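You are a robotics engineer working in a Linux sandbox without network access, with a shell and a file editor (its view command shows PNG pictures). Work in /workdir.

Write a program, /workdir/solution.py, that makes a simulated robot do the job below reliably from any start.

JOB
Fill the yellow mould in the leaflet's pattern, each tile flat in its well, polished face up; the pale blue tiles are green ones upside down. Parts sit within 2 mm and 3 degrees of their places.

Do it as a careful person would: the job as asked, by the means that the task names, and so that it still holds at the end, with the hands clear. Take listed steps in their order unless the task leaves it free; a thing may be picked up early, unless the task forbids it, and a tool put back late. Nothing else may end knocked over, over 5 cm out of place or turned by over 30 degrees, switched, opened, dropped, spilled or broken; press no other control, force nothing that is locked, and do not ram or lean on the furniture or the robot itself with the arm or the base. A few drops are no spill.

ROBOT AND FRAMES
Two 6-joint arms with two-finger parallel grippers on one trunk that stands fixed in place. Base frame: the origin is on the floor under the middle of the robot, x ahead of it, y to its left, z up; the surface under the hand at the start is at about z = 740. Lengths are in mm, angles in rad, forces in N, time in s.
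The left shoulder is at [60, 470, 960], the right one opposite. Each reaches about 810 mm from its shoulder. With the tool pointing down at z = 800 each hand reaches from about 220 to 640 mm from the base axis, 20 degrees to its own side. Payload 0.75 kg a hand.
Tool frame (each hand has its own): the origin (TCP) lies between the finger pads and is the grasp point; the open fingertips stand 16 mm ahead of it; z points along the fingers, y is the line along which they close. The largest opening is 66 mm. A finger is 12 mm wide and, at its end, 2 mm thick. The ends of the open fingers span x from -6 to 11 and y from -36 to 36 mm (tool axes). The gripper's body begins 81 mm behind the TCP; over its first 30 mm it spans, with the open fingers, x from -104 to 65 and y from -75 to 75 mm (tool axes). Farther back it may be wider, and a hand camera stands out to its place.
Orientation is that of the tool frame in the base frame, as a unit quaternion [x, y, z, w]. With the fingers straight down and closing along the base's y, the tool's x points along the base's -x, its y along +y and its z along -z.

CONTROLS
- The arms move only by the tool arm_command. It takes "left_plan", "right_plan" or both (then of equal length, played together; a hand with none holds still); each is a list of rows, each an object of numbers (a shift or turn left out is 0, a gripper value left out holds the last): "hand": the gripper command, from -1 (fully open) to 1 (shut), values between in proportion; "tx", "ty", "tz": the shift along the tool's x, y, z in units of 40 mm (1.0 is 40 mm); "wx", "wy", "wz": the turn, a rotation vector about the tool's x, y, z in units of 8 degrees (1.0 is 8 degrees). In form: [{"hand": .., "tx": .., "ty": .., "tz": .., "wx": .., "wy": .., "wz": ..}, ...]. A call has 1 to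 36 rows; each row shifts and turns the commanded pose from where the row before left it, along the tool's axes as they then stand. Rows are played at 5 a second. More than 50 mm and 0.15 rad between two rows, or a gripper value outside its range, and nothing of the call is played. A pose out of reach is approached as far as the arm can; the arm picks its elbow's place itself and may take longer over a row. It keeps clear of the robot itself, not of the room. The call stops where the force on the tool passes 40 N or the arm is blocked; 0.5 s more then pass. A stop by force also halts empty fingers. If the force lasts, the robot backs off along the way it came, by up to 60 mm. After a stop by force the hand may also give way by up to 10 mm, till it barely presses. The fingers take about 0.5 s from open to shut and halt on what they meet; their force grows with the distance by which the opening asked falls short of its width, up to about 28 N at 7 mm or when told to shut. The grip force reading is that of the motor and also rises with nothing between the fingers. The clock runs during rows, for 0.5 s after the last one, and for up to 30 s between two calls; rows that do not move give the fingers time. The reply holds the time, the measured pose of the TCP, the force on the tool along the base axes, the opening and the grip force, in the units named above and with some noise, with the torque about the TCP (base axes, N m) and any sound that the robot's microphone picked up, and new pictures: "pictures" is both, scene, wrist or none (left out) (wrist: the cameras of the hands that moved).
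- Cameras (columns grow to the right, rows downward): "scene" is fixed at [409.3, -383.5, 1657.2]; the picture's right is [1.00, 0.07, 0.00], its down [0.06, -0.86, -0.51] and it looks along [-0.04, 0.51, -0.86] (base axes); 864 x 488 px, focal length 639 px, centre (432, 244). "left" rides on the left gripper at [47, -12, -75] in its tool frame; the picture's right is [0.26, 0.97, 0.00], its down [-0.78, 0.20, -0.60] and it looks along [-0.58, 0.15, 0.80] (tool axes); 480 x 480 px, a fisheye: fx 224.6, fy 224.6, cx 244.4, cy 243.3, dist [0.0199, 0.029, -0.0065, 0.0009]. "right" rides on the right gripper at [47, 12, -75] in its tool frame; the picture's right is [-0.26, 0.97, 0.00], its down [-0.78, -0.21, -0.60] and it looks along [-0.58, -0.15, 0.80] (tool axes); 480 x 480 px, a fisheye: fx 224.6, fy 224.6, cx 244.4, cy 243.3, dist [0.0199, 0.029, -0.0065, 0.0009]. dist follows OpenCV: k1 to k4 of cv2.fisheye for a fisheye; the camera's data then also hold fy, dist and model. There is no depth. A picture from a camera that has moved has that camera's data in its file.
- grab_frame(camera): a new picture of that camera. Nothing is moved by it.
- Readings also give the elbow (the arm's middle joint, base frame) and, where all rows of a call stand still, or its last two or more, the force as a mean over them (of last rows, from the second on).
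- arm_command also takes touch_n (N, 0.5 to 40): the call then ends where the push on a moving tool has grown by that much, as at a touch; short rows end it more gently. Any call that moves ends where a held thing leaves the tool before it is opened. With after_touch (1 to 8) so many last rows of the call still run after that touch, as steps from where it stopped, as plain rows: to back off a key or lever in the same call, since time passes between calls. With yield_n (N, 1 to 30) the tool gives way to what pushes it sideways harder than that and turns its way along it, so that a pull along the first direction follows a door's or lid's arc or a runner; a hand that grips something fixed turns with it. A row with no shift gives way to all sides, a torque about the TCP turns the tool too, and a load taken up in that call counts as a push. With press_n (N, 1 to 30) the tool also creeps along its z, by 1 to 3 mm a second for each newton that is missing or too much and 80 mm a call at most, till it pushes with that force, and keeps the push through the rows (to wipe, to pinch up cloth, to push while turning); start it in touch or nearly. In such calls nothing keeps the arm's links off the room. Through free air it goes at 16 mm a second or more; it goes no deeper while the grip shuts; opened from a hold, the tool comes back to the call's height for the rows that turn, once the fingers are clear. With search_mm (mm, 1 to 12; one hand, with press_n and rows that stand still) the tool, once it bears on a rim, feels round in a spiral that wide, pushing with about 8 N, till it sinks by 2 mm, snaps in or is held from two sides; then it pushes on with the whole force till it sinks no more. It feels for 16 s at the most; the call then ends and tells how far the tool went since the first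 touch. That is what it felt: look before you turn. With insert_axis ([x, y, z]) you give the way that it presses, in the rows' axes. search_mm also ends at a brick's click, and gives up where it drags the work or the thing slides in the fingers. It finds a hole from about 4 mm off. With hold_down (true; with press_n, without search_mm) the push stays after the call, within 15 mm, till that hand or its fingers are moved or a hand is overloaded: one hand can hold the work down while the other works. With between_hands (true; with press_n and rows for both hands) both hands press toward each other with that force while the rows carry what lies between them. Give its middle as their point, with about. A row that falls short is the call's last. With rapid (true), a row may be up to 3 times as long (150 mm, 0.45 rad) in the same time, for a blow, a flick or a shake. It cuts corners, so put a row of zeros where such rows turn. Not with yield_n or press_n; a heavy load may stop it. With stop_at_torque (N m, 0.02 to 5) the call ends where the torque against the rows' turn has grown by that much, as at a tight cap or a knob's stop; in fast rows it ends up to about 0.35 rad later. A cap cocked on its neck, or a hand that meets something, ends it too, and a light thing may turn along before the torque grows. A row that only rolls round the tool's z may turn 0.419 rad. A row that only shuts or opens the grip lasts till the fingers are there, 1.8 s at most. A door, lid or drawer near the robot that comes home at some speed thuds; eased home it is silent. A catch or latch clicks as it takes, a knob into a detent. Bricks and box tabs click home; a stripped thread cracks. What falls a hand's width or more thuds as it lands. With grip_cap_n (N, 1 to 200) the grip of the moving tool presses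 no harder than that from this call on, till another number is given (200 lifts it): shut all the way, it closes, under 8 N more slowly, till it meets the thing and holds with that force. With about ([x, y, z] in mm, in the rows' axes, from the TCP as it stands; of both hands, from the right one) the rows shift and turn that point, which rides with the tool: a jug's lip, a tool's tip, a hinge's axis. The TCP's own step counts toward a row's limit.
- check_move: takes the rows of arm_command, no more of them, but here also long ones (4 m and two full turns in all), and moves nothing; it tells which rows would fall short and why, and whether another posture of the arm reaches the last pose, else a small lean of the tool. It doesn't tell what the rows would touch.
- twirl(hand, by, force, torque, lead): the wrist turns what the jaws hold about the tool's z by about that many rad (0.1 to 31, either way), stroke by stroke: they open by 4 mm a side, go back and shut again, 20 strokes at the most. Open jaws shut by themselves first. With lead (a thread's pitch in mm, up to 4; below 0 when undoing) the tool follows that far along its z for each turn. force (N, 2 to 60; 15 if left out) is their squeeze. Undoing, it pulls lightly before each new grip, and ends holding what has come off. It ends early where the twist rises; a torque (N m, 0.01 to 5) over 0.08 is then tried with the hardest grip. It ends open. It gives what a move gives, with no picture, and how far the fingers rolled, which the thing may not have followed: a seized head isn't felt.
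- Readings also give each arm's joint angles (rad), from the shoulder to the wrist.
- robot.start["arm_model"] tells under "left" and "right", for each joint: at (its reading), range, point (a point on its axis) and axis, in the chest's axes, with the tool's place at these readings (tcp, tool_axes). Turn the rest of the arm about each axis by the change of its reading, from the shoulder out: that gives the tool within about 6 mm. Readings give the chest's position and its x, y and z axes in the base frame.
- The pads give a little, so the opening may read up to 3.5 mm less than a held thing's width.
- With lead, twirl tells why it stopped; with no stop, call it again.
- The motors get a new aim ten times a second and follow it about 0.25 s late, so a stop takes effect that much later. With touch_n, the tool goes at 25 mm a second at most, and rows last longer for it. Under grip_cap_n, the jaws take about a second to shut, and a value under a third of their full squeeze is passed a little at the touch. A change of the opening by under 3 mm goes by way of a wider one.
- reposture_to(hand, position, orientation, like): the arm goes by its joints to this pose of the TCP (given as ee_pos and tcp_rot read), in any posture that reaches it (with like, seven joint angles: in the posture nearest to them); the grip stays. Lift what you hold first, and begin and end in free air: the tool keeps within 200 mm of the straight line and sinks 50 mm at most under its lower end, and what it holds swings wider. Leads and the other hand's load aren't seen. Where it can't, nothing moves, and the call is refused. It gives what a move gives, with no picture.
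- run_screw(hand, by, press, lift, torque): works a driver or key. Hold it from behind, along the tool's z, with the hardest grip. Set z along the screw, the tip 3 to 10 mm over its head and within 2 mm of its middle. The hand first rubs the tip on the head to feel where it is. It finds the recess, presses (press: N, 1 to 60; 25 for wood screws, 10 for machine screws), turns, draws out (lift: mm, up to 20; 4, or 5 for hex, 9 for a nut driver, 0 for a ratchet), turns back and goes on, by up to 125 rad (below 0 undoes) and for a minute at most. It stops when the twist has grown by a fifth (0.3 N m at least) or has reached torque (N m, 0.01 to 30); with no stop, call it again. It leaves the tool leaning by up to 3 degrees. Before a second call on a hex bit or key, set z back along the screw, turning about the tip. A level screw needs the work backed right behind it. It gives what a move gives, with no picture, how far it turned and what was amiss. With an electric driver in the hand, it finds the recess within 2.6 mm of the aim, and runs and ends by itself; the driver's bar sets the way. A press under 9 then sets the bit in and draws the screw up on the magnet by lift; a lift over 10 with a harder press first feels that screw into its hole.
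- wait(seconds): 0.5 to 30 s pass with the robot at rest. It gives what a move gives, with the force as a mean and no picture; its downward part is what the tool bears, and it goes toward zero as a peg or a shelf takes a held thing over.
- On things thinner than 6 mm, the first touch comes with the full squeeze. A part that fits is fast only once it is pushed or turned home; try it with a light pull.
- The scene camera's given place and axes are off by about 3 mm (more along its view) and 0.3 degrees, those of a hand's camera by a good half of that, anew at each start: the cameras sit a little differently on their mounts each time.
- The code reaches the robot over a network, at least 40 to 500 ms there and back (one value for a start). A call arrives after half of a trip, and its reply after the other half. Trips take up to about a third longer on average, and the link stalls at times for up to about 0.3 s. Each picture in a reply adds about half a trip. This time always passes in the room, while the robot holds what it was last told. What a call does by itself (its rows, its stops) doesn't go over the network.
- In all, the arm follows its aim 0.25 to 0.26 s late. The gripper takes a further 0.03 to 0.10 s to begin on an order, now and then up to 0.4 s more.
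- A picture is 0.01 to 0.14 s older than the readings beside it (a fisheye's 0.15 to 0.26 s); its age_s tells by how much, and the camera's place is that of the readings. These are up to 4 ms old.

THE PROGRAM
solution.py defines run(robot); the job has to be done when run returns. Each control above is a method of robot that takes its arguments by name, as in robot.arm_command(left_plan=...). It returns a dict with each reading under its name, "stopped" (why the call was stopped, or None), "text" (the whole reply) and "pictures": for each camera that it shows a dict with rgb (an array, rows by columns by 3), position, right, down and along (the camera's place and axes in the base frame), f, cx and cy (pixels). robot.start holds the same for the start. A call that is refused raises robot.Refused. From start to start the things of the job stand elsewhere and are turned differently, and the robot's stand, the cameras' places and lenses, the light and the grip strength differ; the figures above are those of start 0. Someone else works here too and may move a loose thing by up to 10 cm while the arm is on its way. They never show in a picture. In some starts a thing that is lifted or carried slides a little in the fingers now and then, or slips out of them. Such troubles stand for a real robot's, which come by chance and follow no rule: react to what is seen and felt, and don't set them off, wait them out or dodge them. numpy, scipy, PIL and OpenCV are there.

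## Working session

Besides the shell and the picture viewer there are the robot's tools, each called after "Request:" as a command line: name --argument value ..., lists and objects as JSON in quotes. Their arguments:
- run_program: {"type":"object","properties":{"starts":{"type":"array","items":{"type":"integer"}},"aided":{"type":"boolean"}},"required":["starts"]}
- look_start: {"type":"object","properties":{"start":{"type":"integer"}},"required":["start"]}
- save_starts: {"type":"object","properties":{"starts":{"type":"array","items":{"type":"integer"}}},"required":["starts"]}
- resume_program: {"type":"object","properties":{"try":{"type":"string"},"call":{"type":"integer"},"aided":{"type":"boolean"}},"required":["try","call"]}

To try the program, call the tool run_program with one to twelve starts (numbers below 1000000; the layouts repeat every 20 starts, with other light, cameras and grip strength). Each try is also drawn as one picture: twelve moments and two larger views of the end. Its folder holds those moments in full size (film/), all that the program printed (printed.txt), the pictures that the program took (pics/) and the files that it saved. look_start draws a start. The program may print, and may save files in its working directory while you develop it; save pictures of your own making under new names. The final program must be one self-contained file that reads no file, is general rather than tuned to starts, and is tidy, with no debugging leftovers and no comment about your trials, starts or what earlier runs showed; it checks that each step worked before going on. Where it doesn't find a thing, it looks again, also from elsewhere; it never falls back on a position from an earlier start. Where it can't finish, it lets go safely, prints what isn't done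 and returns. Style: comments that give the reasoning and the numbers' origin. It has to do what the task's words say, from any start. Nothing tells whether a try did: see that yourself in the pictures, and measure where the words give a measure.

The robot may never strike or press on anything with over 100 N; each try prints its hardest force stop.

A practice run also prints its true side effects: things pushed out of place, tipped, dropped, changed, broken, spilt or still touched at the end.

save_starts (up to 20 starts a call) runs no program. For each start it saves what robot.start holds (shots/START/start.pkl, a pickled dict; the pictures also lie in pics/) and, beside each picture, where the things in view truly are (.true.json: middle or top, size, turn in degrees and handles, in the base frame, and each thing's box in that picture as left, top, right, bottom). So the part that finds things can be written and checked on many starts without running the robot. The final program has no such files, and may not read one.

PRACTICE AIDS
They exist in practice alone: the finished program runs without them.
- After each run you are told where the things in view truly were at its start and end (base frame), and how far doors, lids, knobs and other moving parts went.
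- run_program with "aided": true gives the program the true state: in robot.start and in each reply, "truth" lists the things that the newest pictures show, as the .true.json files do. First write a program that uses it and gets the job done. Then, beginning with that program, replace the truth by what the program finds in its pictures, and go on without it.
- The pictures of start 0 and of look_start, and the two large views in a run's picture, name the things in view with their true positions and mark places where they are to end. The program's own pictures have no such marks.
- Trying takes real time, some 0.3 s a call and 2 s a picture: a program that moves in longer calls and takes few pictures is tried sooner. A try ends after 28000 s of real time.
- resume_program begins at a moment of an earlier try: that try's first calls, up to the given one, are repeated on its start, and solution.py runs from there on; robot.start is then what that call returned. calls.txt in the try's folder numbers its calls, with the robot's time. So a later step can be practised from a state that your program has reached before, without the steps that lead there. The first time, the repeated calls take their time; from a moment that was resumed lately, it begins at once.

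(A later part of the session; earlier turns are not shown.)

```bash
cd /workdir; wc -l src/*.py; cat src/a_geom.py src/b_vision.py
```

```text
  131 src/a_geom.py
  339 src/b_vision.py
  231 src/c_arm.py
  238 src/d_bench.py
  466 src/e_job.py
 1405 total
import itertools
from collections import Counter
from contextlib import suppress

import cv2
import numpy as np
from scipy.ndimage import gaussian_filter1d
from scipy.spatial.transform import Rotation

DEG = np.pi / 180
UP = np.array([0.0, 0.0, 1.0])

# Sizes in mm, measured in close hand-camera pictures. Heights are above the floor.
TABLE = 740.0
HALF = {"tile": np.array([24.0, 24.0, 4.0]),
        "mould": np.array([110.0, 110.0, 4.0]),
        "rack": np.array([161.0, 85.5, 3.0])}
PITCH = 51.0                 # from well to well; a well is 49.5 wide
RIM_INSIDE = 101.2           # from the mould's middle to the inside of its rim
RIB_TOP = TABLE + 7.4
WELL_FLOOR = TABLE + 3.0
RAIL_TOP = TABLE + 16.0
BEVEL = 0.5                  # radius of a tile's edges
SLOTS = [(x, y) for x in (-120, -40, 40, 120) for y in (-44, 44)]   # tile places on a rack
TIP = np.array([3.3, 0.0, 16.6])   # middle of the fingers' end edges in the tool frame
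TIP_HALF = 5.0                     # half the length of that edge


# ---------------------------------------------------------------- geometry

def pose(R, p):
    T = np.eye(4)
    T[:3, :3], T[:3, 3] = R, p
    return T


def shift(x, y, z):
    return pose(np.eye(3), (x, y, z))


def inv(T):
    return pose(T[:3, :3].T, -T[:3, :3].T @ T[:3, 3])


def rot(v):
    return cv2.Rodrigues(np.asarray(v, float))[0]


def rotvec(R):
    return Rotation.from_matrix(R).as_rotvec()


def turn(x, y, z):
    return pose(rot((x, y, z)), np.zeros(3))


def flat(x, y, z, yaw):
    return pose(rot(UP * yaw), (x, y, z))


def apply(T, P):
    return np.asarray(P, float) @ T[:3, :3].T + T[:3, 3]


def yaw_of(T):
    return np.arctan2(T[1, 0], T[0, 0])


def tilt_of(T):
    return np.arccos(np.clip(T[2, 2], -1, 1))


def wrap(angle, period=2 * np.pi):
    return (angle + period / 2) % period - period / 2


def difference(A, B):
    """The shift and the turn (base axes) that take pose B to pose A."""
    return np.r_[A[:3, 3] - B[:3, 3], rotvec(A[:3, :3] @ B[:3, :3].T)]


def moved(T, d):
    """The inverse of difference: T shifted and turned about its own origin."""
    return pose(rot(d[3:]) @ T[:3, :3], T[:3, 3] + d[:3])


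def raised(T, dz):
    return shift(0, 0, dz) @ T


def distance(A, B):
    return np.linalg.norm(A[:2, 3] - B[:2, 3])


def unit(v):
    return v / (np.linalg.norm(v, axis=-1, keepdims=True) + 1e-12)


def orthonormal(columns):
    u, _, vt = np.linalg.svd(np.array(columns, float).T)
    return u @ vt


def squared(T, like):
    """T turned about its own z by the quarter turns that bring it nearest to the pose like."""
    off = yaw_of(inv(like) @ T)
    return T @ turn(0, 0, wrap(off, np.pi / 2) - off)


class Trouble(Exception):
    """Something isn't as expected: the step is given up and the table is looked over again."""


class Thing:
    """A tile, the mould or a rack: a box whose pose T is that of its middle, z up."""

    def __init__(self, colour, T):
        self.colour, self.T = colour, T       # of a tile, the colour of its upper face
        self.kind = colour if colour in HALF else "tile"
        self.half = HALF[self.kind]
        self.level = T[2, 3]                  # height of its middle if it lies flat, else None
        self.filled = {}                      # the mould's wells that hold a tile
        self.in_well = False

    def corners(self):
        return apply(self.T, np.array(list(itertools.product((-1, 1), repeat=3))) * self.half)

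    def outside(self, P):
        """How far these points lie beside its outline, seen from above; below 0 within it."""
        local = (np.asarray(P)[..., :2] - self.T[:2, 3]) @ rot(UP * yaw_of(self.T))[:2, :2]
        return (abs(local) - self.half[:2]).max(-1)
# ---------------------------------------------------------------- pictures

# Colours as (mean log brightness, log red/green, log green/blue) relative to the table, which
# takes out each camera's exposure and cast: the mean and the spread seen over many pictures.
COLOURS = {"table": ((-0.03, 0.00, 0.00), (0.20, 0.04, 0.04)),
           "mould": ((-0.15, 0.30, 0.62), (0.35, 0.11, 0.24)),
           "red": ((-0.53, 0.54, 0.11), (0.30, 0.17, 0.08)),
           "green": ((-0.58, -0.27, -0.01), (0.35, 0.10, 0.05)),
           "blue": ((0.15, -0.16, -0.18), (0.28, 0.05, 0.05)),
           "cream": ((0.33, -0.02, 0.04), (0.13, 0.035, 0.04)),
           "rack": ((-0.85, 0.10, 0.10), (0.30, 0.06, 0.06)),
           "robot": ((-1.30, -0.04, -0.04), (0.45, 0.07, 0.07)),
           "red glare": ((-0.15, 0.23, -0.01), (0.18, 0.07, 0.05)),
           "green glare": ((-0.12, -0.18, -0.05), (0.18, 0.05, 0.04))}
LABEL = {name: i for i, name in enumerate(COLOURS)}
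# A polished face that mirrors the lamp looks pale, and a green one then nearly blue. So green
# and blue tiles are searched for alike, and a face counts as green once it was seen dark.
LOOKS = {"mould": ["mould"], "rack": ["rack"], "cream": ["cream"], "red": ["red", "red glare"],
         "green": ["green", "green glare", "blue"], "blue": ["green", "green glare", "blue"],
         "shaded": ["green", "blue", "rack", "robot"]}   # an upright face gets hardly any light
PALE = ["blue", "green glare", "red glare"]
OPPONENT = np.array([[1 / 3, 1 / 3, 1 / 3], [1, -1, 0], [0, 1, -1]])

# A finger in the tool frame, y counted outward from its pad: three straight pieces of its
# outline as the hand camera sees it (fitted to 40 cameras' pictures), and a hull around it.
FINGER_LINES = [((7.0, 0.2, 16.6), (0.5, 0.2, 16.6), 6),
                ((-3.2, 0.64, 12.0), (-23.1, 6.06, -43.4), 28),
                ((13.5, 13.8, -9.6), (8.45, 4.5, 14.1), 20)]
FINGER_HULL = np.array([(8.6, 0, 17), (-2, 0, 17), (8.4, 4, 17), (15, 16.5, -16), (22, 27, -30),
                        (26, 34, -48), (30, 40, -72), (-34, 8, -72), (26, 8, -72)], float)
IMAGE_CIRCLE = 262   # px; beyond it a hand camera's picture is dim or black
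BODY_ROW = 435       # the gripper's body fills a hand camera's picture below this row

STEP, RIDGE, RIM = 0, 1, 2   # kinds of edge: any change, a bright line, the end of the yellow


class Picture:
    def __init__(self, data):
        self.rgb = data["rgb"].astype(np.float32)
        self.focal = np.array([data["f"], data.get("fy", data["f"])])
        self.centre = np.array([data["cx"], data["cy"]])
        self.dist = data["dist"] if data.get("model") == "fisheye" else None
        self.T = pose(orthonormal([data["right"], data["down"], data["along"]]), data["position"])
        self.table = np.array([147.0, 138.0, 132.0])   # the table's colour in this camera
        self.usable = np.ones(self.rgb.shape[:2], np.float32)
        self.smooth = cv2.GaussianBlur(self.rgb, (0, 0), 0.7)

    def project(self, P):
        """Pixels of points given in the camera's own frame."""
        if self.dist is None:
            return P[..., :2] / np.maximum(P[..., 2:], 1e-6) * self.focal + self.centre
        r = np.hypot(P[..., 0], P[..., 1]) + 1e-9
        angle = np.minimum(np.arctan2(r, P[..., 2]), 1.6)
        bent = angle * np.polyval([*self.dist[::-1], 1], angle ** 2)
        return P[..., :2] * (bent / r)[..., None] * self.focal + self.centre

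    def pixels(self, P):
        """Pixels of points given in the frame that the camera's pose T is given in."""
        return self.project(apply(inv(self.T), P))

    def sample(self, image, uv):
        grid = uv.astype(np.float32).reshape(len(uv), -1, 2)
        out = cv2.remap(image, grid[..., 0], grid[..., 1], cv2.INTER_LINEAR)
        return out.reshape(uv.shape[:-1] + image.shape[2:])

    def hide_gripper(self, mount, opening):
        rows, cols = np.indices(self.usable.shape)
        mask = np.hypot(cols - self.centre[0], rows - self.centre[1]) < IMAGE_CIRCLE
        mask = (mask & (rows < BODY_ROW)).astype(np.uint8)
        ends = np.array(list(itertools.combinations(FINGER_HULL, 2)))
        steps = np.linspace(0, 1, 24)[:, None, None]
        finger = ends[:, 0] * steps + ends[:, 1] * (1 - steps) + (0, opening / 2, 0)
        for side in (-1, 1):
            uv = self.project(apply(inv(mount), finger.reshape(-1, 3) * (1, side, 1)))
            cv2.fillConvexPoly(mask, cv2.convexHull(np.round(uv).astype(np.int32)), 0)
        self.usable = cv2.erode(mask, np.ones((5, 5)), borderValue=0).astype(np.float32)

    def hide(self, thing):
        corners = thing.corners()
        edges = np.vstack([np.linspace(a, b, 6) for a, b in itertools.combinations(corners, 2)])
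        hull = cv2.convexHull(np.round(self.pixels(edges)).astype(np.int32))
        cv2.fillConvexPoly(self.usable, hull, 0)
        cv2.polylines(self.usable, [hull], True, 0, 5)

    def balance(self):
        """Learns the table's colour from the bright, greyish spots in the middle of its top."""
        patch = np.broadcast_arrays(np.arange(330, 660, 6), np.arange(-330, 560, 6)[:, None], TABLE)
        rgb = self.sample(self.rgb, self.pixels(np.stack(patch, axis=-1))).reshape(-1, 3)
        level = rgb.mean(1)
        greyish = (level > 70) & (np.ptp(rgb, axis=1) < 0.4 * level)
        if greyish.sum() > 30:
            self.table = np.median(rgb[greyish], axis=0)

    def shade(self, rgb):
        return np.log((rgb + 4) / (self.table + 4)) @ OPPONENT.T

    def labels(self, P):
        """The colour class at these points; -1 where the picture doesn't show them."""
        uv = self.pixels(P)
        shade = self.shade(self.sample(self.smooth, uv))
        cost = [(((shade - mean) / spread) ** 2).sum(-1) + 2 * np.log(spread).sum()
                for mean, spread in COLOURS.values()]
        return np.where(self.sample(self.usable, uv) > 0.99, np.argmin(cost, axis=0), -1)

    def edge_strength(self, uv, normal, kind, reach):
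        """Offsets along each normal, up to reach px, and how clear an edge lies at each."""
        s = np.arange(-reach - 3.5, reach + 3.51, 0.5)
        line = uv[:, None] + normal[:, None] * s[:, None]
        along = normal[:, None, ::-1] * (1, -1)
        rgb = np.mean([self.sample(self.rgb, line + along * a) for a in (-1.5, -0.5, 0.5, 1.5)], 0)
        rgb = rgb / (rgb.mean(1, keepdims=True) + 15) @ OPPONENT.T
        # Hue counts more than brightness: shadows and sheen change only the latter.
        slope = gaussian_filter1d(rgb, 1.7, axis=1, order=1) * (2, 3, 3)
        ridge = -8 * gaussian_filter1d(rgb[..., 0], 2.0, axis=1, order=2)
        step = np.linalg.norm(slope, axis=2)
        strength = np.choose(kind[:, None].astype(int), [step, ridge, step * (slope[..., 2] > 0)])
        strength *= self.sample(self.usable, line) > 0.99
        return s[6:-6], strength[:, 6:-6]

    def find_edges(self, uv, normal, kind, reach):
        """Offset of the best edge near each point, and a weight for it (0: none there)."""
        s, strength = self.edge_strength(uv, normal, kind, reach)
        left, mid, right = strength[:, :-2], strength[:, 1:-1], strength[:, 2:]
        peak = (mid > left) & (mid >= right) & (left > 0) & (right > 0)
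        nearness = np.exp(-0.7 * (s[1:-1] / reach) ** 2)
        best = np.argmax(peak * np.tanh(np.abs(mid) / 0.12) * nearness, axis=1)
        left, mid, right, peak = (a[np.arange(len(uv)), best] for a in (left, mid, right, peak))
        offset = s[1:-1][best] + 0.25 * (left - right) / np.minimum(left - 2 * mid + right, -1e-9)
        return offset, peak * np.clip((mid - 0.02) / 0.06, 0, 1)


def among(labels, names):
    return np.isin(labels, [LABEL[name] for name in names])


def face_share(pic, tile, names):
    """The share of the tile's visible upper face that has one of these colours."""
    grid = np.linspace(-19, 19, 9)
    labels = pic.labels(apply(tile.T, np.stack(np.broadcast_arrays(grid, grid[:, None], 4.0), -1)))
    return among(labels, names).sum() / max((labels >= 0).sum(), 20)


def outline(thing, eye, pale=False):
    """Rows of (point, direction, kind, weight, side) on the edges seen from eye, in its frame."""
    rows = []

    def add(side, across, height, half, gap, kind=STEP, weight=1.0, keep=None):
        along = np.linspace(-half, half, int(2 * half / gap) + 1)
        along = along if keep is None else along[[keep(a) for a in along]]
        R = rot(UP * side * np.pi / 2)
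        P = np.c_[np.full_like(along, across), along, np.full_like(along, height)] @ R.T
        rows.append(np.c_[P, np.tile([*R[:, 1], kind, weight, side], (len(P), 1))])

    def empty(side, across, along):
        x, y, _ = rot(UP * side * np.pi / 2) @ (across, along, 0)
        return (int(x // PITCH) + 2, int(y // PITCH) + 2) not in thing.filled

    for side in range(4):
        out, _, above = rot(-UP * side * np.pi / 2) @ eye
        a, b, h = thing.half[side % 2], thing.half[1 - side % 2], thing.half[2]
        gap, bevel = (2.0, BEVEL) if thing.kind == "tile" else (4.0, 0.0)
        # A side that faces the eye shows its lower edge, and its upper one as a crease; a pale
        # face stands out better than its dark sides. In a well, the wall's edge would mislead.
        lower = out > a and not pale
        if thing.in_well and out > a + 3:
            continue
        height = -h + bevel if lower else h - bevel
        ray = unit(np.array([a - out, height - above]))
        add(side, a - bevel - bevel * ray[1], height + bevel * ray[0], b - 3, gap,
            RIM if thing.kind == "mould" else STEP)
        if lower and (out - a) > 0.12 * above and thing.kind != "rack":
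            add(side, a - bevel / 3, h - bevel / 3, b - 3, 2 * gap, weight=0.4)
        if thing.kind == "mould":
            if out < RIM_INSIDE - 15:
                add(side, RIM_INSIDE, h, 97, 4, keep=lambda s: empty(side, 90, s))
            for rib in (-PITCH, 0, PITCH) if side < 2 else ():
                add(side, rib, RIB_TOP - TABLE - h, 97, 4, RIDGE, keep=lambda s: (
                    abs(wrap(s, PITCH)) > 4 and empty(side, rib - 9, s) and empty(side, rib + 9, s)))
    return np.vstack(rows)


def hidden(P, eye, tiles):
    """Which of these points lie behind a tile at one of these poses, or closely beside it."""
    out = np.zeros(len(P), bool)
    half = HALF["tile"] + (0.9, 0.9, 0)
    for T in tiles:
        start = apply(inv(T), eye)
        ray = apply(inv(T), P) - start + 1e-9
        a, b = (-half - start) / ray, (half - start) / ray
        enter, leave = np.minimum(a, b).max(1), np.maximum(a, b).min(1)
        out |= (enter < leave) & (enter < 1) & (leave > 0)
    return out


def edge_terms(pic, P, D, kind, reach):
    """For points P on edges along D: px per mm of shift, the px to the edge seen, its weight."""
    uv = pic.pixels(P)
    normal = unit((pic.pixels(P + 0.1 * D) - uv)[:, ::-1] * (1, -1))
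    slope = np.stack([((pic.pixels(P + 0.1 * e) - uv) * normal).sum(1) * 10 for e in np.eye(3)], 1)
    offset, weight = pic.find_edges(uv, normal, kind, reach)
    return slope, offset, weight


def fit(pic, thing, doubt, tiles, reaches=(6, 4, 2.5, 1.5, 1.5)):
    """Moves the thing until its edges lie on those in the picture, searching reaches px far.

    doubt gives how far its x, y, z and the turns about them may be off; tiles may hide edges.
    Returns the share of its visible edge points that were found within 0.8 px, for each side and
    for the ribs along each axis (nan for those out of sight).
    """
    eye, before, spread = pic.T[:3, 3], thing.T, np.asarray(doubt) + 1e-6
    pale = thing.kind == "tile" and face_share(pic, thing, PALE) > 0.5
    for reach in reaches:
        rows = outline(thing, apply(inv(thing.T), eye), pale)
        P = apply(thing.T, rows[:, :3])
        seen = pic.sample(pic.usable, pic.pixels(P)[:, None])[:, 0] > 0.99
        seen &= ~hidden(P, eye, tiles + [placed(thing, well) for well in thing.filled])
        if seen.sum() < 12:
            return np.full(6, np.nan)
        rows, P = rows[seen], P[seen]
        slope, offset, weight = edge_terms(pic, P, rows[:, 3:6] @ thing.T[:3, :3].T, rows[:, 6], reach)
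        J = np.c_[slope, np.cross(P - thing.T[:3, 3], slope)] * spread
        # Each side may look a little off as a whole. One that faces the eye has several edges
        # close together, so it has little say until the others have placed the thing.
        facing = (apply(inv(thing.T), eye)[[0, 1, 0, 1]] * (1, 1, -1, -1) > thing.half[[0, 1, 0, 1]])
        slack = np.where(facing & (reach > 2), 0.6 * reach, 0.3) * (thing.kind == "tile")
        J = np.c_[J, np.diag(slack)[rows[:, 8].astype(int)]]
        strayed = np.r_[difference(thing.T, before) / spread, np.zeros(4)]
        step = robust_step(J, offset, weight * rows[:, 7], strayed, reach)
        thing.T = moved(thing.T, step[:6] * spread)
    found = (weight > 0) & (abs(offset - J @ step) < 0.8)
    # A side counts by the clearer of its two edges.
    sides = rows[:, 8] + 4 * (rows[:, 6] == RIDGE)
    lines = [[(sides == side) & (rows[:, 7] == w) for w in (1, 0.4)] for side in range(6)]
    return np.array([max([found[line].mean() for line in pair if line.sum() >= 5], default=np.nan)
                     for pair in lines])


def placed(mould, well):
    """The pose of a tile that lies in this well; wells count along the mould's x and y."""
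    return mould.T @ shift(*(np.array(well) - 1.5) * PITCH, WELL_FLOOR - TABLE)


def robust_step(J, offset, weight, strayed, reach):
    """Least squares with a unit prior, in which ever smaller misfits count as outliers."""
    step = np.zeros(J.shape[1])
    for scale in reach * np.array([1, 0.6, 0.4, 0.3, 0.25, 0.25]):
        w = weight / (1 + ((offset - J @ step) / scale) ** 2) ** 2 / max(scale, 0.6) ** 2
        step = np.linalg.solve(J.T @ (J * w[:, None]) + np.eye(len(step)),
                               J.T @ (w * offset) - strayed)
    return step


def fit_mount(pic, mount, opening):
    """The camera's true pose on the gripper, from the fingers' outline; and the share found."""
    P = np.vstack([np.linspace(a, b, n) for a, b, n in FINGER_LINES]) + (0, opening / 2, 0)
    D = np.vstack([np.tile(unit(np.subtract(b, a)), (n, 1)) for a, b, n in FINGER_LINES])
    P, D = np.vstack([P, P * (1, -1, 1)]), np.vstack([D, D * (1, -1, 1)])
    spread = np.array([1.5, 1.5, 2.0] + [0.17 * DEG] * 3)   # as the robot's description gives it
    pic.T = mount
    for reach in (14, 9, 5, 3, 2, 1.5):
        slope, offset, weight = edge_terms(pic, P, D, np.full(len(P), STEP), reach)
        J = -np.c_[slope, np.cross(P - pic.T[:3, 3], slope)] * spread
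        step = robust_step(J, offset, weight * 4, difference(pic.T, mount) / spread, reach)
        pic.T = moved(pic.T, step * spread)
    return pic.T, np.mean((weight > 0) & (abs(offset) < 0.8))


def find(pic, colour, around, reach, least):
    """Poses of things of this colour within reach of the pose around, and in its plane.

    The picture is laid flat on the things' top and matched with their shape in every turn.
    Returns (score, pose), the best first; a perfect match scores 1.
    """
    kind = colour if colour in HALF else "tile"
    a, b, top = HALF[kind]
    cell, ring = (2.0, 9.0) if kind == "tile" else (3.0, 14.0)
    n = int((np.hypot(a, b) + ring) / cell) + 1
    x, y = (cell * np.arange(-m, m + 1) for m in (np.broadcast_to(reach, 2) // cell).astype(int) + n)
    labels = pic.labels(apply(around, np.stack(np.broadcast_arrays(x, y[:, None], top), axis=-1)))
    own = among(labels, LOOKS[colour])
    unseen = (labels < 0) | (labels == LABEL["robot"]) & ~own
    # A large thing has to stand on the table; what lies around a tile is merely not tile.
    other = ~own & ~unseen if kind == "tile" else among(labels, ("table", "cream"))
    inside = np.where(unseen, 0.25, np.where(own, 1, -0.5)).astype(np.float32)
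    outside = np.where(unseen, 0.4, np.where(other, 1, -1.0 * own)).astype(np.float32)
    gx, gy = np.meshgrid(*[cell * np.arange(-n, n + 1)] * 2)
    yaws = np.arange(-90, 90, 2) if a != b else np.arange(-45, 45, 5 if kind == "tile" else 2)
    scores = []
    for yaw in yaws * DEG:
        u, v = gx * np.cos(yaw) + gy * np.sin(yaw), gy * np.cos(yaw) - gx * np.sin(yaw)
        out = np.maximum(abs(u) - a, abs(v) - b)
        body = (out < -1) & ((out > -10) | (kind == "tile"))
        beside = (out > 2) & (out < ring)
        scores.append(sum(cv2.matchTemplate(image, (part / part.sum()).astype(np.float32),
                                            cv2.TM_CCORR) * share
                          for image, part, share in ((inside, body, 0.6), (outside, beside, 0.4))))
    best, which = np.max(scores, axis=0), np.argmax(scores, axis=0)
    found = []
    while best.max() > least:
        row, col = np.unravel_index(best.argmax(), best.shape)
        spot = flat(x[col + n], y[row + n], 0, yaws[which[row, col]] * DEG)
        found.append((float(best[row, col]), around @ spot))
        cv2.circle(best, (int(col), int(row)), int(1.5 * a / cell), -1, -1)
    return found


# The leaflet leans back behind the work; laid flat on this plane, it appears about upright.
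LEAFLET = shift(740, 0, TABLE) @ turn(0, -55 * DEG, 0)
# Its printed tiles, as (log brightness, log red/green, log green/blue) relative to the paper.
INKS = {"red": (-1.14, 0.57, 0.03), "green": (-1.30, -0.19, 0.01), "cream": (-0.30, 0.04, 0.14)}


def read_leaflet(pic):
    """The pattern of each finished mosaic drawn on the leaflet, row by row from the far left."""
    up, left = np.broadcast_arrays(np.arange(450, -100, -1.5)[:, None], np.arange(600, -400, -1.5))
    sheet = pic.sample(pic.rgb, pic.pixels(apply(LEAFLET, np.stack([up, left, 0 * up], axis=-1))))
    paper = cv2.blur(cv2.dilate(cv2.blur(sheet, (5, 5)), np.ones((61, 61))), (31, 31))
    ink = (sheet[..., 2] < 0.6 * paper[..., 2]).astype(np.uint8)
    for hole in cv2.findContours(ink, cv2.RETR_LIST, cv2.CHAIN_APPROX_SIMPLE)[0]:
        if cv2.contourArea(hole) < 900:
            cv2.fillPoly(ink, [hole], 1)
    ink = cv2.morphologyEx(ink, cv2.MORPH_OPEN, np.ones((7, 7)))   # takes off lines and letters
    cells = ((np.argwhere(np.ones((4, 4)))[:, ::-1] - 1.5) * PITCH)[:, None]
    cells = cells + 10 * (np.argwhere(np.ones((3, 3))) - 1)
    square = np.float32([(-1, -1), (1, -1), (1, 1), (-1, 1)]) * np.float32(HALF["mould"][0])
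    patterns = []
    for blob in cv2.findContours(ink, cv2.RETR_LIST, cv2.CHAIN_APPROX_NONE)[0]:
        points = blob[:, 0].astype(np.float32)
        quad = points[np.argmax(points @ square.T, axis=0)]
        if not 900 < 0.9 * cv2.contourArea(blob) < cv2.contourArea(quad) < 20000:
            continue
        uv = cv2.perspectiveTransform(cells, cv2.getPerspectiveTransform(square, quad))
        shade = np.log((pic.sample(sheet, uv) + 4) / (pic.sample(paper, uv) + 4)) @ OPPONENT.T
        misfit = np.linalg.norm((shade[:, :, None] - list(INKS.values())) * (2, 4, 6), axis=-1)
        misfit = np.sort(misfit, axis=1)[:, 6]       # most of a cell has to have the colour
        if misfit.min(1).max() < 1 and np.ptp(misfit.argmin(1)) > 0:   # one colour alone: a brick
            patterns.append(tuple(list(INKS)[i] for i in misfit.argmin(1)))
    return patterns
```

```bash
cd /workdir; cat src/c_arm.py src/d_bench.py
```

```text
# ---------------------------------------------------------------- arms

# Link lengths from the arm model. Its third joint is fixed; the others are waist, shoulder,
# elbow, forearm roll, wrist pitch and wrist roll.
JOINTS = [0, 1, 3, 4, 5, 6]
UPPER_ARM = np.array([59.55, 0.0, 300.0])
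FOREARM, HAND = 300.0, 199.75
DOWN = np.diag([-1.0, 1.0, -1.0, 1.0])   # fingers down, closing along y
OPEN, SHUT = -1.0, 1.0

# Friction: a joint stays this far (rad) behind its command, whichever way it runs.
FRICTION = np.array([5.7, 11.3, 7.0, 1.2, 1.0, 3.0]) * 1e-3

SAG = np.array([1.5] * 3 + [0.5 * DEG] * 3)   # how much the true pose strays from place to place
MAX_STRETCH = 588.0   # leaves 18 mm of the straight arm's length for corrections
# The gripper's body in the tool frame, and the robot's own platform in front of the table.
BODY = np.array(list(itertools.product((-104, 65), (-75, 75), (-81, -111))), float)
PLATFORM_FRONT, PLATFORM_TOP = 170.0, 833.0


def grip_for(opening):
    return 1 - opening / 33.1


class Arm:
    """One arm with its camera. Poses are true ones: the reading plus what pictures have shown."""

    def __init__(self, robot, name):
        self.robot, self.name = robot, name
        model = robot.start["arm_model"][name]
        self.shoulder = np.add(model["point"][1], robot.start["chest position"])
        self.side = np.sign(self.shoulder[1])
        self.sign = np.where([1, 0, 0, 1, 0, 1], np.sign(model["axis"][0][2]), 1)
        self.limits = np.array(model["range"])[JOINTS]
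        self.bias = np.zeros(6)            # what the commands have lately had to add
        self.fixes, self.model, self.latest = [], None, None
        self.held = self.grasp = None      # the tile in the fingers, and its pose in the tool frame
        self.grip = OPEN
        self.read(robot.start)
        self.aim = self.q + self.droop(self.q)   # the joints as commanded
        pic = Picture(robot.start["pictures"][name])
        tool = pose(orthonormal(model["tool_axes"]), self.reading[:3, 3])
        self.mount, _ = fit_mount(pic, inv(tool) @ pic.T, self.opening)
        self.table = pic.table

    def read(self, reply):
        self.reply = reply
        self.q = self.sign * np.array(reply[self.name + "_joint angles"])[JOINTS]
        self.reading = pose(Rotation.from_quat(reply[self.name + "_tcp_rot"]).as_matrix(),
                            reply[self.name + "_ee_pos"])
        self.opening = reply[self.name + "_gripper_width"]

    def forward(self, q):
        """The tool's pose at these joint angles, and its change with each of them."""
        links = (0 * UP, UPPER_ARM, FOREARM * UP, 0 * UP, 0 * UP, HAND * UP)
        R, p, axes, points = np.eye(3), self.shoulder, [], []
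        for angle, axis, link in zip(q, np.eye(3)[[2, 1, 1, 2, 1, 2]], links):
            axes.append(R @ axis)
            points.append(p)
            R = R @ rot(axis * angle)
            p = p + R @ link
        return pose(R, p), np.c_[np.cross(axes, p - np.array(points)), axes].T

    def stretch(self, T):
        """Distance from the shoulder to the wrist; 606 mm is the straight arm."""
        return np.linalg.norm(T[:3, 3] - HAND * T[:3, 2] - self.shoulder)

    def drawn_in(self, T, margin):
        """T moved toward the shoulder as far as it takes to keep this margin of reach."""
        while self.stretch(T) > MAX_STRETCH - margin:
            T = shift(*5 * unit(self.shoulder[:2] - T[:2, 3]), 0) @ T
        return T

    def solutions(self, T):
        """The joint angles for a pose, with the wrist bent one way and the other."""
        wrist = T[:3, 3] - HAND * T[:3, 2] - self.shoulder
        upper, crank = np.linalg.norm(UPPER_ARM), np.arctan2(UPPER_ARM[0], UPPER_ARM[2])
        cosine = (wrist @ wrist - upper ** 2 - FOREARM ** 2) / (2 * upper * FOREARM)
        bend = np.arccos(np.clip(cosine, -1, 0.995))
        waist = np.arctan2(wrist[1], wrist[0])
        lift = np.arctan2(np.hypot(*wrist[:2]), wrist[2]) - crank - np.arctan2(
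            FOREARM * np.sin(bend), upper + FOREARM * np.cos(bend))
        M = rot((0, -lift - crank - bend, 0)) @ rot(-UP * waist) @ T[:3, :3]
        return [np.array([waist, lift, crank + bend, np.arctan2(s * M[1, 2], s * M[0, 2]),
                          s * np.arccos(np.clip(M[2, 2], -1, 1)),
                          np.arctan2(s * M[2, 1], -s * M[2, 0])]) for s in (1, -1)]

    def inverse(self, T, near):
        return min((near + wrap(q - near) for q in self.solutions(T)),
                   key=lambda q: abs(q - near).sum())

    def room(self, q):
        """How far the joint nearest to its limit is from it."""
        return min((q - self.limits[:, 0]).min(), (self.limits[:, 1] - q).min())

    # The true pose differs from the reading by offsets in the joints and in the tool's mounting,
    # and by some sag. A Gaussian process over the fixes that pictures gave predicts it.

    def offset_terms(self, q):
        T, J = self.forward(q)
        tool = np.kron(np.eye(2), T[:3, :3]) * ([3.0] * 3 + [2.5 * DEG] * 3)
        return np.c_[J * 0.8 * DEG, tool]

    @staticmethod
    def likeness(a, b):
        return np.exp(-((a - b) ** 2 * (3, 3, 3, 1, 1, 0.3)).sum(-1))

    def note_fix(self, T, noise):
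        """Takes in a true pose of the tool, whose six parts are known to within noise."""
        offset = difference(T, self.reading)
        self.fixes = [fix for fix in self.fixes
                      if self.likeness(fix[0], self.q) < 0.95 or np.any(fix[3] < noise)]
        self.fixes.append((self.q, self.offset_terms(self.q), offset, noise))
        qs, terms, offsets, noises = (np.array(part) for part in zip(*self.fixes))
        terms = np.vstack(terms)
        K = terms @ terms.T + np.kron(self.likeness(qs[:, None], qs), np.diag(SAG ** 2))
        weights = np.linalg.solve(K + np.diag(noises.ravel() ** 2), offsets.ravel())
        self.model = qs, weights.reshape(-1, 6) * SAG ** 2, terms.T @ weights
        self.latest = self.q, np.zeros(6)
        self.latest = self.q, offset - self.offset(self.q)   # near this fix, it holds exactly

    def offset(self, q):
        if not self.fixes:
            return np.zeros(6)
        qs, sags, sizes = self.model
        return (self.offset_terms(q) @ sizes + self.likeness(qs, q) @ sags
                + self.likeness(self.latest[0], q) * self.latest[1])

    @property
    def pose(self):
        return moved(self.reading, self.offset(self.q))

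    def joints_for(self, T, near):
        """The joint readings at which the tool truly has this pose."""
        for _ in range(2):
            near = self.inverse(moved(T, -self.offset(near)), near)
        return near

    def play(self, aims, grip=None, still=2):
        """Moves the command through these joint angles, in rows of at most 45 mm and 0.14 rad."""
        rows, last = [], self.aim
        self.grip = self.grip if grip is None else grip
        for aim in aims:
            for n in itertools.count(1):
                poses = [self.forward(q)[0] for q in np.linspace(last, aim, n + 1)]
                steps = [np.r_[S[:3, 3] / 40, rotvec(S[:3, :3]) / (8 * DEG)]
                         for S in (inv(A) @ B for A, B in zip(poses, poses[1:]))]
                if all(np.linalg.norm(s[:3]) < 1.2 and np.linalg.norm(s[3:]) < 1.05 for s in steps):
                    break
            rows += steps
            last = aim
        rows = [dict(zip(("tx", "ty", "tz", "wx", "wy", "wz"), map(float, step)), hand=self.grip)
                for step in rows + [np.zeros(6)] * still]
        for first in range(0, len(rows), 36):
            self.read(self.robot.arm_command(**{self.name + "_plan": rows[first:first + 36]}))
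            if self.reply["stopped"]:
                # The command is now where the arm was, and the arm has since sunk below it.
                self.aim, self.bias = self.q + self.droop(self.q), np.zeros(6)
                raise Trouble(self.reply["stopped"])
        self.aim = last

    @staticmethod
    def droop(q):
        """What the command has to add for the arm's weight: it grows with the level reaches."""
        elbow = UPPER_ARM[2] * np.sin(q[1]) + UPPER_ARM[0] * np.cos(q[1])
        forearm = FOREARM * np.sin(q[1] + q[2])
        return -1e-3 * np.array([0, 0.066 * elbow + 0.022 * forearm, 0.03 * forearm, 0, 0, 0])

    def follow(self, path, grip=None, learn=0.3):
        """Takes the joints along a path, commanding ahead of it by their friction and droop."""
        ways = [np.sign(q - last) * (abs(q - last) > 0.0012) for last, q in zip([self.q] + path, path)]
        self.play([q + self.droop(q) + self.bias + way * FRICTION for q, way in zip(path, ways)], grip)
        self.bias = np.clip(self.bias + learn * (path[-1] - self.q), -0.022, 0.022)

    def step(self, T, grip=None):
        """A short, straight move."""
        self.follow([self.joints_for(T, self.q)], grip)

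    def settle(self, T, within, axes, tries=4):
        """Steps to T until it is within so many mm along these three axes, and so many degrees."""
        for _ in range(tries):
            self.step(T)
            miss = difference(T, self.pose)
            if np.all(np.r_[abs(miss[:3] @ axes), np.linalg.norm(miss[3:]) / DEG] < within):
                break

    def posture(self, T):
        """The joint angles that give this true pose with room to spare, or None."""
        body = apply(T, BODY)
        floor = np.where(body[:, 0] < PLATFORM_FRONT + 20, PLATFORM_TOP, RAIL_TOP + 8) + 15
        if self.stretch(T) > MAX_STRETCH + 25 or np.any(body[:, 2] < floor):
            return None
        q = wrap(self.joints_for(T, min(self.solutions(T), key=lambda q: abs(q[3]))))
        roomy = self.room(q) > 0.15 and abs(q[4]) > 0.25   # a straight wrist swings wildly
        return q if roomy and self.stretch(self.forward(q)[0]) < MAX_STRETCH else None

    def effort(self, *poses):
        """A measure of how awkward these poses are; infinite if one is out of reach."""
        postures = [self.posture(T) for T in poses]
        if any(q is None for q in postures):
            return np.inf
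        return max(abs(q[5]) + abs(q[3]) + 5 * max(0, 0.9 - q[2]) for q in postures)

    def travel(self, T, height, grip=None):
        """Up to the height, across in a straight line while the joints turn evenly, and down."""
        start, goal = self.pose, self.posture(T)
        if goal is None:
            raise Trouble("out of reach")
        first = self.joints_for(raised(start, max(0, height - start[2, 3])), self.q)
        final = self.joints_for(raised(T, max(0, height - T[2, 3])), goal)
        a, b = self.forward(first)[0][:3, 3], self.forward(final)[0][:3, 3]
        n = int(max(np.linalg.norm(b - a) / 42, abs(final - first).max() / 0.12)) + 1
        path = [first] if start[2, 3] < height - 2 else []
        for share in np.linspace(0, 1, n + 1)[1:]:
            q = first + share * (final - first)
            for _ in range(4):      # waist, shoulder and elbow bring the tool onto the line
                now, J = self.forward(q)
                miss = a + share * (b - a) - now[:3, 3]
                J = J[:3, :3]
                q[:3] += np.linalg.solve(J.T @ J + 900 * np.eye(3), J.T @ miss)
            path.append(q)
        path += [goal] if T[2, 3] < height - 2 else []
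        self.follow(path, grip, 0.6)

    def look(self):
        pic = Picture(self.robot.grab_frame(camera=self.name)["pictures"][self.name])
        pic.T, pic.table = self.pose @ self.mount, self.table
        pic.hide_gripper(self.mount, self.opening)
        return pic


# ---------------------------------------------------------------- what lies on the table

WORK_MIDDLE, WORK_REACH = (450.0, 100.0), (270.0, 600.0)   # the part of the table that is searched
VIEW_HEIGHT = 950.0     # from here a hand camera shows a whole rack between the open fingers
CARRY_HEIGHT = 808.0    # a carried tile clears those on the racks by 20 mm
STRAY = 170.0           # no tile gets farther than this from the racks and the mould
WELLS = [(i, j) for i in (3, 2, 1, 0) for j in range(4)]   # the leaflet's order: far row first


def doubts(sideways, height, tilt, yaw):
    return np.array([sideways, sideways, height, tilt * DEG, tilt * DEG, yaw * DEG])


def quality(shares, least=3):
    """One number for a fit: 1 if all edges were found, 0 if too few of them are in sight."""
    seen = ~np.isnan(shares)
    if seen.sum() < least or not (seen[::2].any() and seen[1::2].any()):
        return 0.0
    found = np.sort(shares[seen])[int(seen.sum() > 4):]   # of many edges, one may be unclear
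    return (found.mean() + found.min()) / 2 - 0.1 * (len(found) < 4)


def note_face(pic, tile):
    """A face that has passed for blue gets the colour that it shows in good light."""
    if tile.colour == "blue" and tilt_of(tile.T) < 35 * DEG:
        tile.colour = next((colour for colour in ("green", "red", "cream")
                            if face_share(pic, tile, [colour]) > 0.5), "blue")


class Bench:
    """The two arms and the map of the table, which every picture brings up to date."""

    def __init__(self, robot):
        self.robot = robot
        self.arms = self.left, self.right = Arm(robot, "left"), Arm(robot, "right")
        self.mould, self.racks, self.loose = None, [], []
        self.charted = []     # things whose place the fixed camera gave, and that still lie there
        self.parked = set()

    def empty_wells(self):
        return [well for well in WELLS if well not in self.mould.filled]

    def other(self, arm):
        return self.right if arm is self.left else self.left

    def park(self, arm):
        if arm not in self.parked:
            arm.travel(shift(290, 440 * arm.side, 900) @ DOWN, 900)
            self.parked.add(arm)

    def go(self, arm, T, grip=None):
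        """Takes one hand to a pose over the table, with the other one out of its way."""
        self.park(self.other(arm))
        self.parked.discard(arm)
        arm.travel(T, CARRY_HEIGHT, grip)

    def view(self, arm, x, y, height=VIEW_HEIGHT):
        """Looks down on this spot, or toward it from as near as the arm gets."""
        self.go(arm, arm.drawn_in(shift(x - 15, y, height) @ DOWN, 25), None if arm.held else OPEN)
        pic = self.look(arm)
        if not arm.fixes:
            pic.balance()
            arm.table = pic.table
        return pic

    def look(self, arm):
        pic = arm.look()
        if arm.held:
            self.check_held(arm, pic)
        return pic

    def match(self, pic, thing, doubt, reach=0):
        """Finds the thing in the picture, up to reach mm from where it was. Returns the quality."""
        before, guesses = thing.T, [thing.T]
        tiles = [tile.T for tile in self.loose if tile is not thing]
        if reach:
            hits = find(pic, thing.colour, before, reach, 0.4)[:4]
            hits.sort(key=lambda hit: distance(hit[1], before) / 400 - hit[0])
            guesses = [T for _, T in hits] + guesses
        best = 0, before
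        for guess in guesses:
            for reaches in ((5, 3, 2, 1.5, 1.5), (10, 7, 4, 2.5, 1.5, 1.5)):
                thing.T = guess
                shares = fit(pic, thing, doubt, tiles, reaches)
                if thing.colour == "shaded":   # behind one side stands the other, equally dark hand
                    shares[np.argmin(np.nan_to_num(shares[:4], nan=-1))] = np.nan
                score = quality(shares, 3 if thing.kind == "tile" or reach > 30 else 2)
                if score > best[0] and (thing.kind != "tile" or not reach or
                                        face_share(pic, thing, LOOKS[thing.colour]) > 0.3):
                    best = score, thing.T
                if best[0] > 0.85:
                    break
            if best[0] > 0.6:
                break
        thing.T = best[1] if best[0] > 0.5 else before
        if best[0] > 0.5:
            note_face(pic, thing)
        return best[0]

    def sight(self, arm, thing, reach=0, pic=None):
        """Measures the thing, and the tile in the hand, with the hand's camera.

        As the thing's height and level are known, the picture also corrects those of the hand.
        """
        pic = pic or self.look(arm)
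        before = thing.T
        if thing.level is None:
            doubt = doubts(6, 6, 4, 4) if reach else doubts(2, 2, 1.5, 2)
        else:
            doubt = doubts(6, 3, 0.8 if arm.fixes else 4, 4) if reach else doubts(2, 1.5, 0.4, 1.5)
        # Someone may have moved it by 10 cm. That far off, a tile could as well be another one.
        reaches = [reach] if thing.kind == "tile" else [reach, reach + 110]
        if all(self.match(pic, thing, doubt, r) <= 0.5 for r in reaches):
            raise Trouble(f"the {thing.kind} isn't seen")
        if thing.level is not None:
            true = flat(*thing.T[:2, 3], thing.level, yaw_of(thing.T))
            noise = doubts(500, 1, 1, 90) if thing.kind == "tile" else doubts(500, 0.5, 0.3, 90)
            if thing in self.charted and distance(thing.T, before) < 30:
                true, noise = before, doubts(3, 0.5, 0.3, 0.7)
            pic.T = true @ inv(thing.T) @ pic.T
            thing.T = true
            arm.note_fix(pic.T @ inv(arm.mount), noise)
        if arm.held:
            arm.held.T = arm.pose @ arm.grasp
        return pic

    def check_held(self, arm, pic):
        """Measures how the tile sits in the fingers, where it may have slid."""
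        tile = arm.held
        tile.T = arm.pose @ arm.grasp
        if not 44 < arm.opening < 50:
            raise Trouble("the tile has left the fingers")
        # What lies behind the tile changes and can mislead a fit, so the grasp stands while it fits.
        if quality(fit(pic, tile, doubts(0.1, 0.1, 0.1, 0.1), [], (1.5,))) < 0.7:
            if all(self.match(pic, tile, doubt, reach) <= 0.5 for doubt, reach in
                   ((doubts(1.5, 1.5, 1.5, 1), 0), (doubts(5, 5, 8, 5), 0), (doubts(5, 5, 8, 5), 20))):
                raise Trouble("the tile in the fingers isn't seen")
        arm.grasp = inv(arm.pose) @ tile.T
        note_face(pic, tile)
        pic.hide(tile)

    def chart(self, pic):
        """Looks for those of the mould and the racks that haven't been found yet."""
        for kind, wanted in (("mould", 1), ("rack", 2)):
            known = self.racks if kind == "rack" else [self.mould] * (self.mould is not None)
            middle = flat(*WORK_MIDDLE, TABLE + HALF[kind][2], 0)
            for _, T in find(pic, kind, middle, WORK_REACH, 0.45)[:3] if len(known) < wanted else ():
                thing = Thing(kind, T)
                doubt = doubts(8, 0, 0, 3) if pic.dist is None else doubts(12, 10, 4, 4)
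                if (len(known) < wanted and all(distance(T, k.T) > 200 for k in known)
                        and np.nansum(fit(pic, thing, doubt, [])[:4]) > 2.2):
                    thing.T = flat(*thing.T[:2, 3], thing.level, yaw_of(thing.T))
                    known.append(thing)
                    self.mould = thing if kind == "mould" else self.mould
                    self.charted += [thing] * (pic.dist is None)

    def first_map(self):
        pic = Picture(self.robot.start["pictures"]["scene"])
        pic.balance()
        self.chart(pic)
        for x, y in itertools.product((450, 330), (130, 420, -130)):
            if self.mould and len(self.racks) == 2:
                break
            self.chart(self.view(self.left if y > 0 else self.right, x, y, 1000))
        if not self.mould:
            raise Trouble("the mould isn't found")

    def read_pattern(self):
        """The colour for each well, once two drawings or two views of the leaflet agree."""
        places = ((430, 0), (430, 100), (430, -100), (380, 200), (380, -200), (480, 0))
        near = self.mould.T[1, 3]
        views = itertools.chain(
            (Picture(data) for data in self.robot.start["pictures"].values()),
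            (self.view(self.left if near + y > 0 else self.right, x, near + y, 1000) for x, y in places))
        votes = Counter()
        for pic in views:
            votes.update(read_leaflet(pic))
            for pattern, count in votes.items():
                if count >= votes.total() - count + 2:
                    return {(3 - k // 4, 3 - k % 4): colour for k, colour in enumerate(pattern)}
        raise Trouble("the leaflet can't be read")

    def support(self, T):
        """The height of the middle of a tile that lies flat here, or None if it can't lie flat."""
        corners = apply(T, [(x, y, 0) for x in (-22, 22) for y in (-22, 22)])
        for rack in self.racks:
            x, y, _ = apply(inv(rack.T), T[:3, 3])
            if abs(x) < 145 and abs(abs(y) - SLOTS[0][1] * -1) < 13:
                return RAIL_TOP + 4
        if all(thing.outside(corners).min() > 0 for thing in self.racks + [self.mould]):
            return TABLE + 4
        return None

    def scan(self, pic, x, y, reach=230):
        """The tiles outside the wells that this picture shows around a spot, with scores."""
        eye, found = pic.T[:3, 3], []
        for colour in ("red", "blue", "cream"):
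            for score, T in find(pic, colour, flat(x, y, RAIL_TOP, 0), reach, 0.55)[:10]:
                def at(height):
                    along = (height - eye[2]) / (T[2, 3] - eye[2])
                    return pose(T[:3, :3], eye + along * (T[:3, 3] - eye))

                if any(distance(at(WELL_FLOOR + 4), placed(self.mould, well)) < 9 and
                       LOOKS[seated.colour] == LOOKS[colour] for well, seated in self.mould.filled.items()):
                    continue
                levels = [h for h in (RAIL_TOP + 4, TABLE + 4) if self.support(at(h)) == h]
                tile = Thing(colour, at(levels[0] if levels else RIB_TOP + 6))
                tile.level = levels[0] if levels else None
                near = min(thing.outside(tile.T[:3, 3]) for thing in self.racks + [self.mould])
                if near > STRAY:
                    continue
                fitted = self.match(pic, tile, doubts(3, 0.3, 0.3, 4) if levels else doubts(4, 5, 8, 6))
                # On a rack nothing else has a tile's colour; elsewhere the edges have to agree.
                if score + fitted > (0.75 if tile.level == RAIL_TOP + 4 else 1.35):
                    found.append((score + fitted, tile))
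        return found

    def survey(self):
        """Looks the table over from above, from more places as long as tiles are missing."""
        wanted = len(self.empty_wells()) - sum(bool(arm.held) for arm in self.arms)
        spots = [(self.mould, self.mould.T[:2, 3])] + [(rack, rack.T[:2, 3]) for rack in self.racks]
        spots += [(None, xy) for xy in itertools.product((330, 560), (-300, -60, 180, 420, 620))]
        self.loose, found = [], []
        for thing, (x, y) in spots:
            if thing is None and len(self.loose) >= wanted:
                break
            arm = self.left if y > 0 or thing is self.mould else self.right
            pic = self.view(arm, x, y)
            if thing:
                self.sight(arm, thing, 60, pic)
            found += self.scan(pic, x, y)
            self.loose = []
            for score, tile in sorted(found, key=lambda hit: -hit[0]):
                if all(distance(tile.T, known.T) > 30 for known in self.loose):
                    self.loose.append(tile)
        self.charted = []
```

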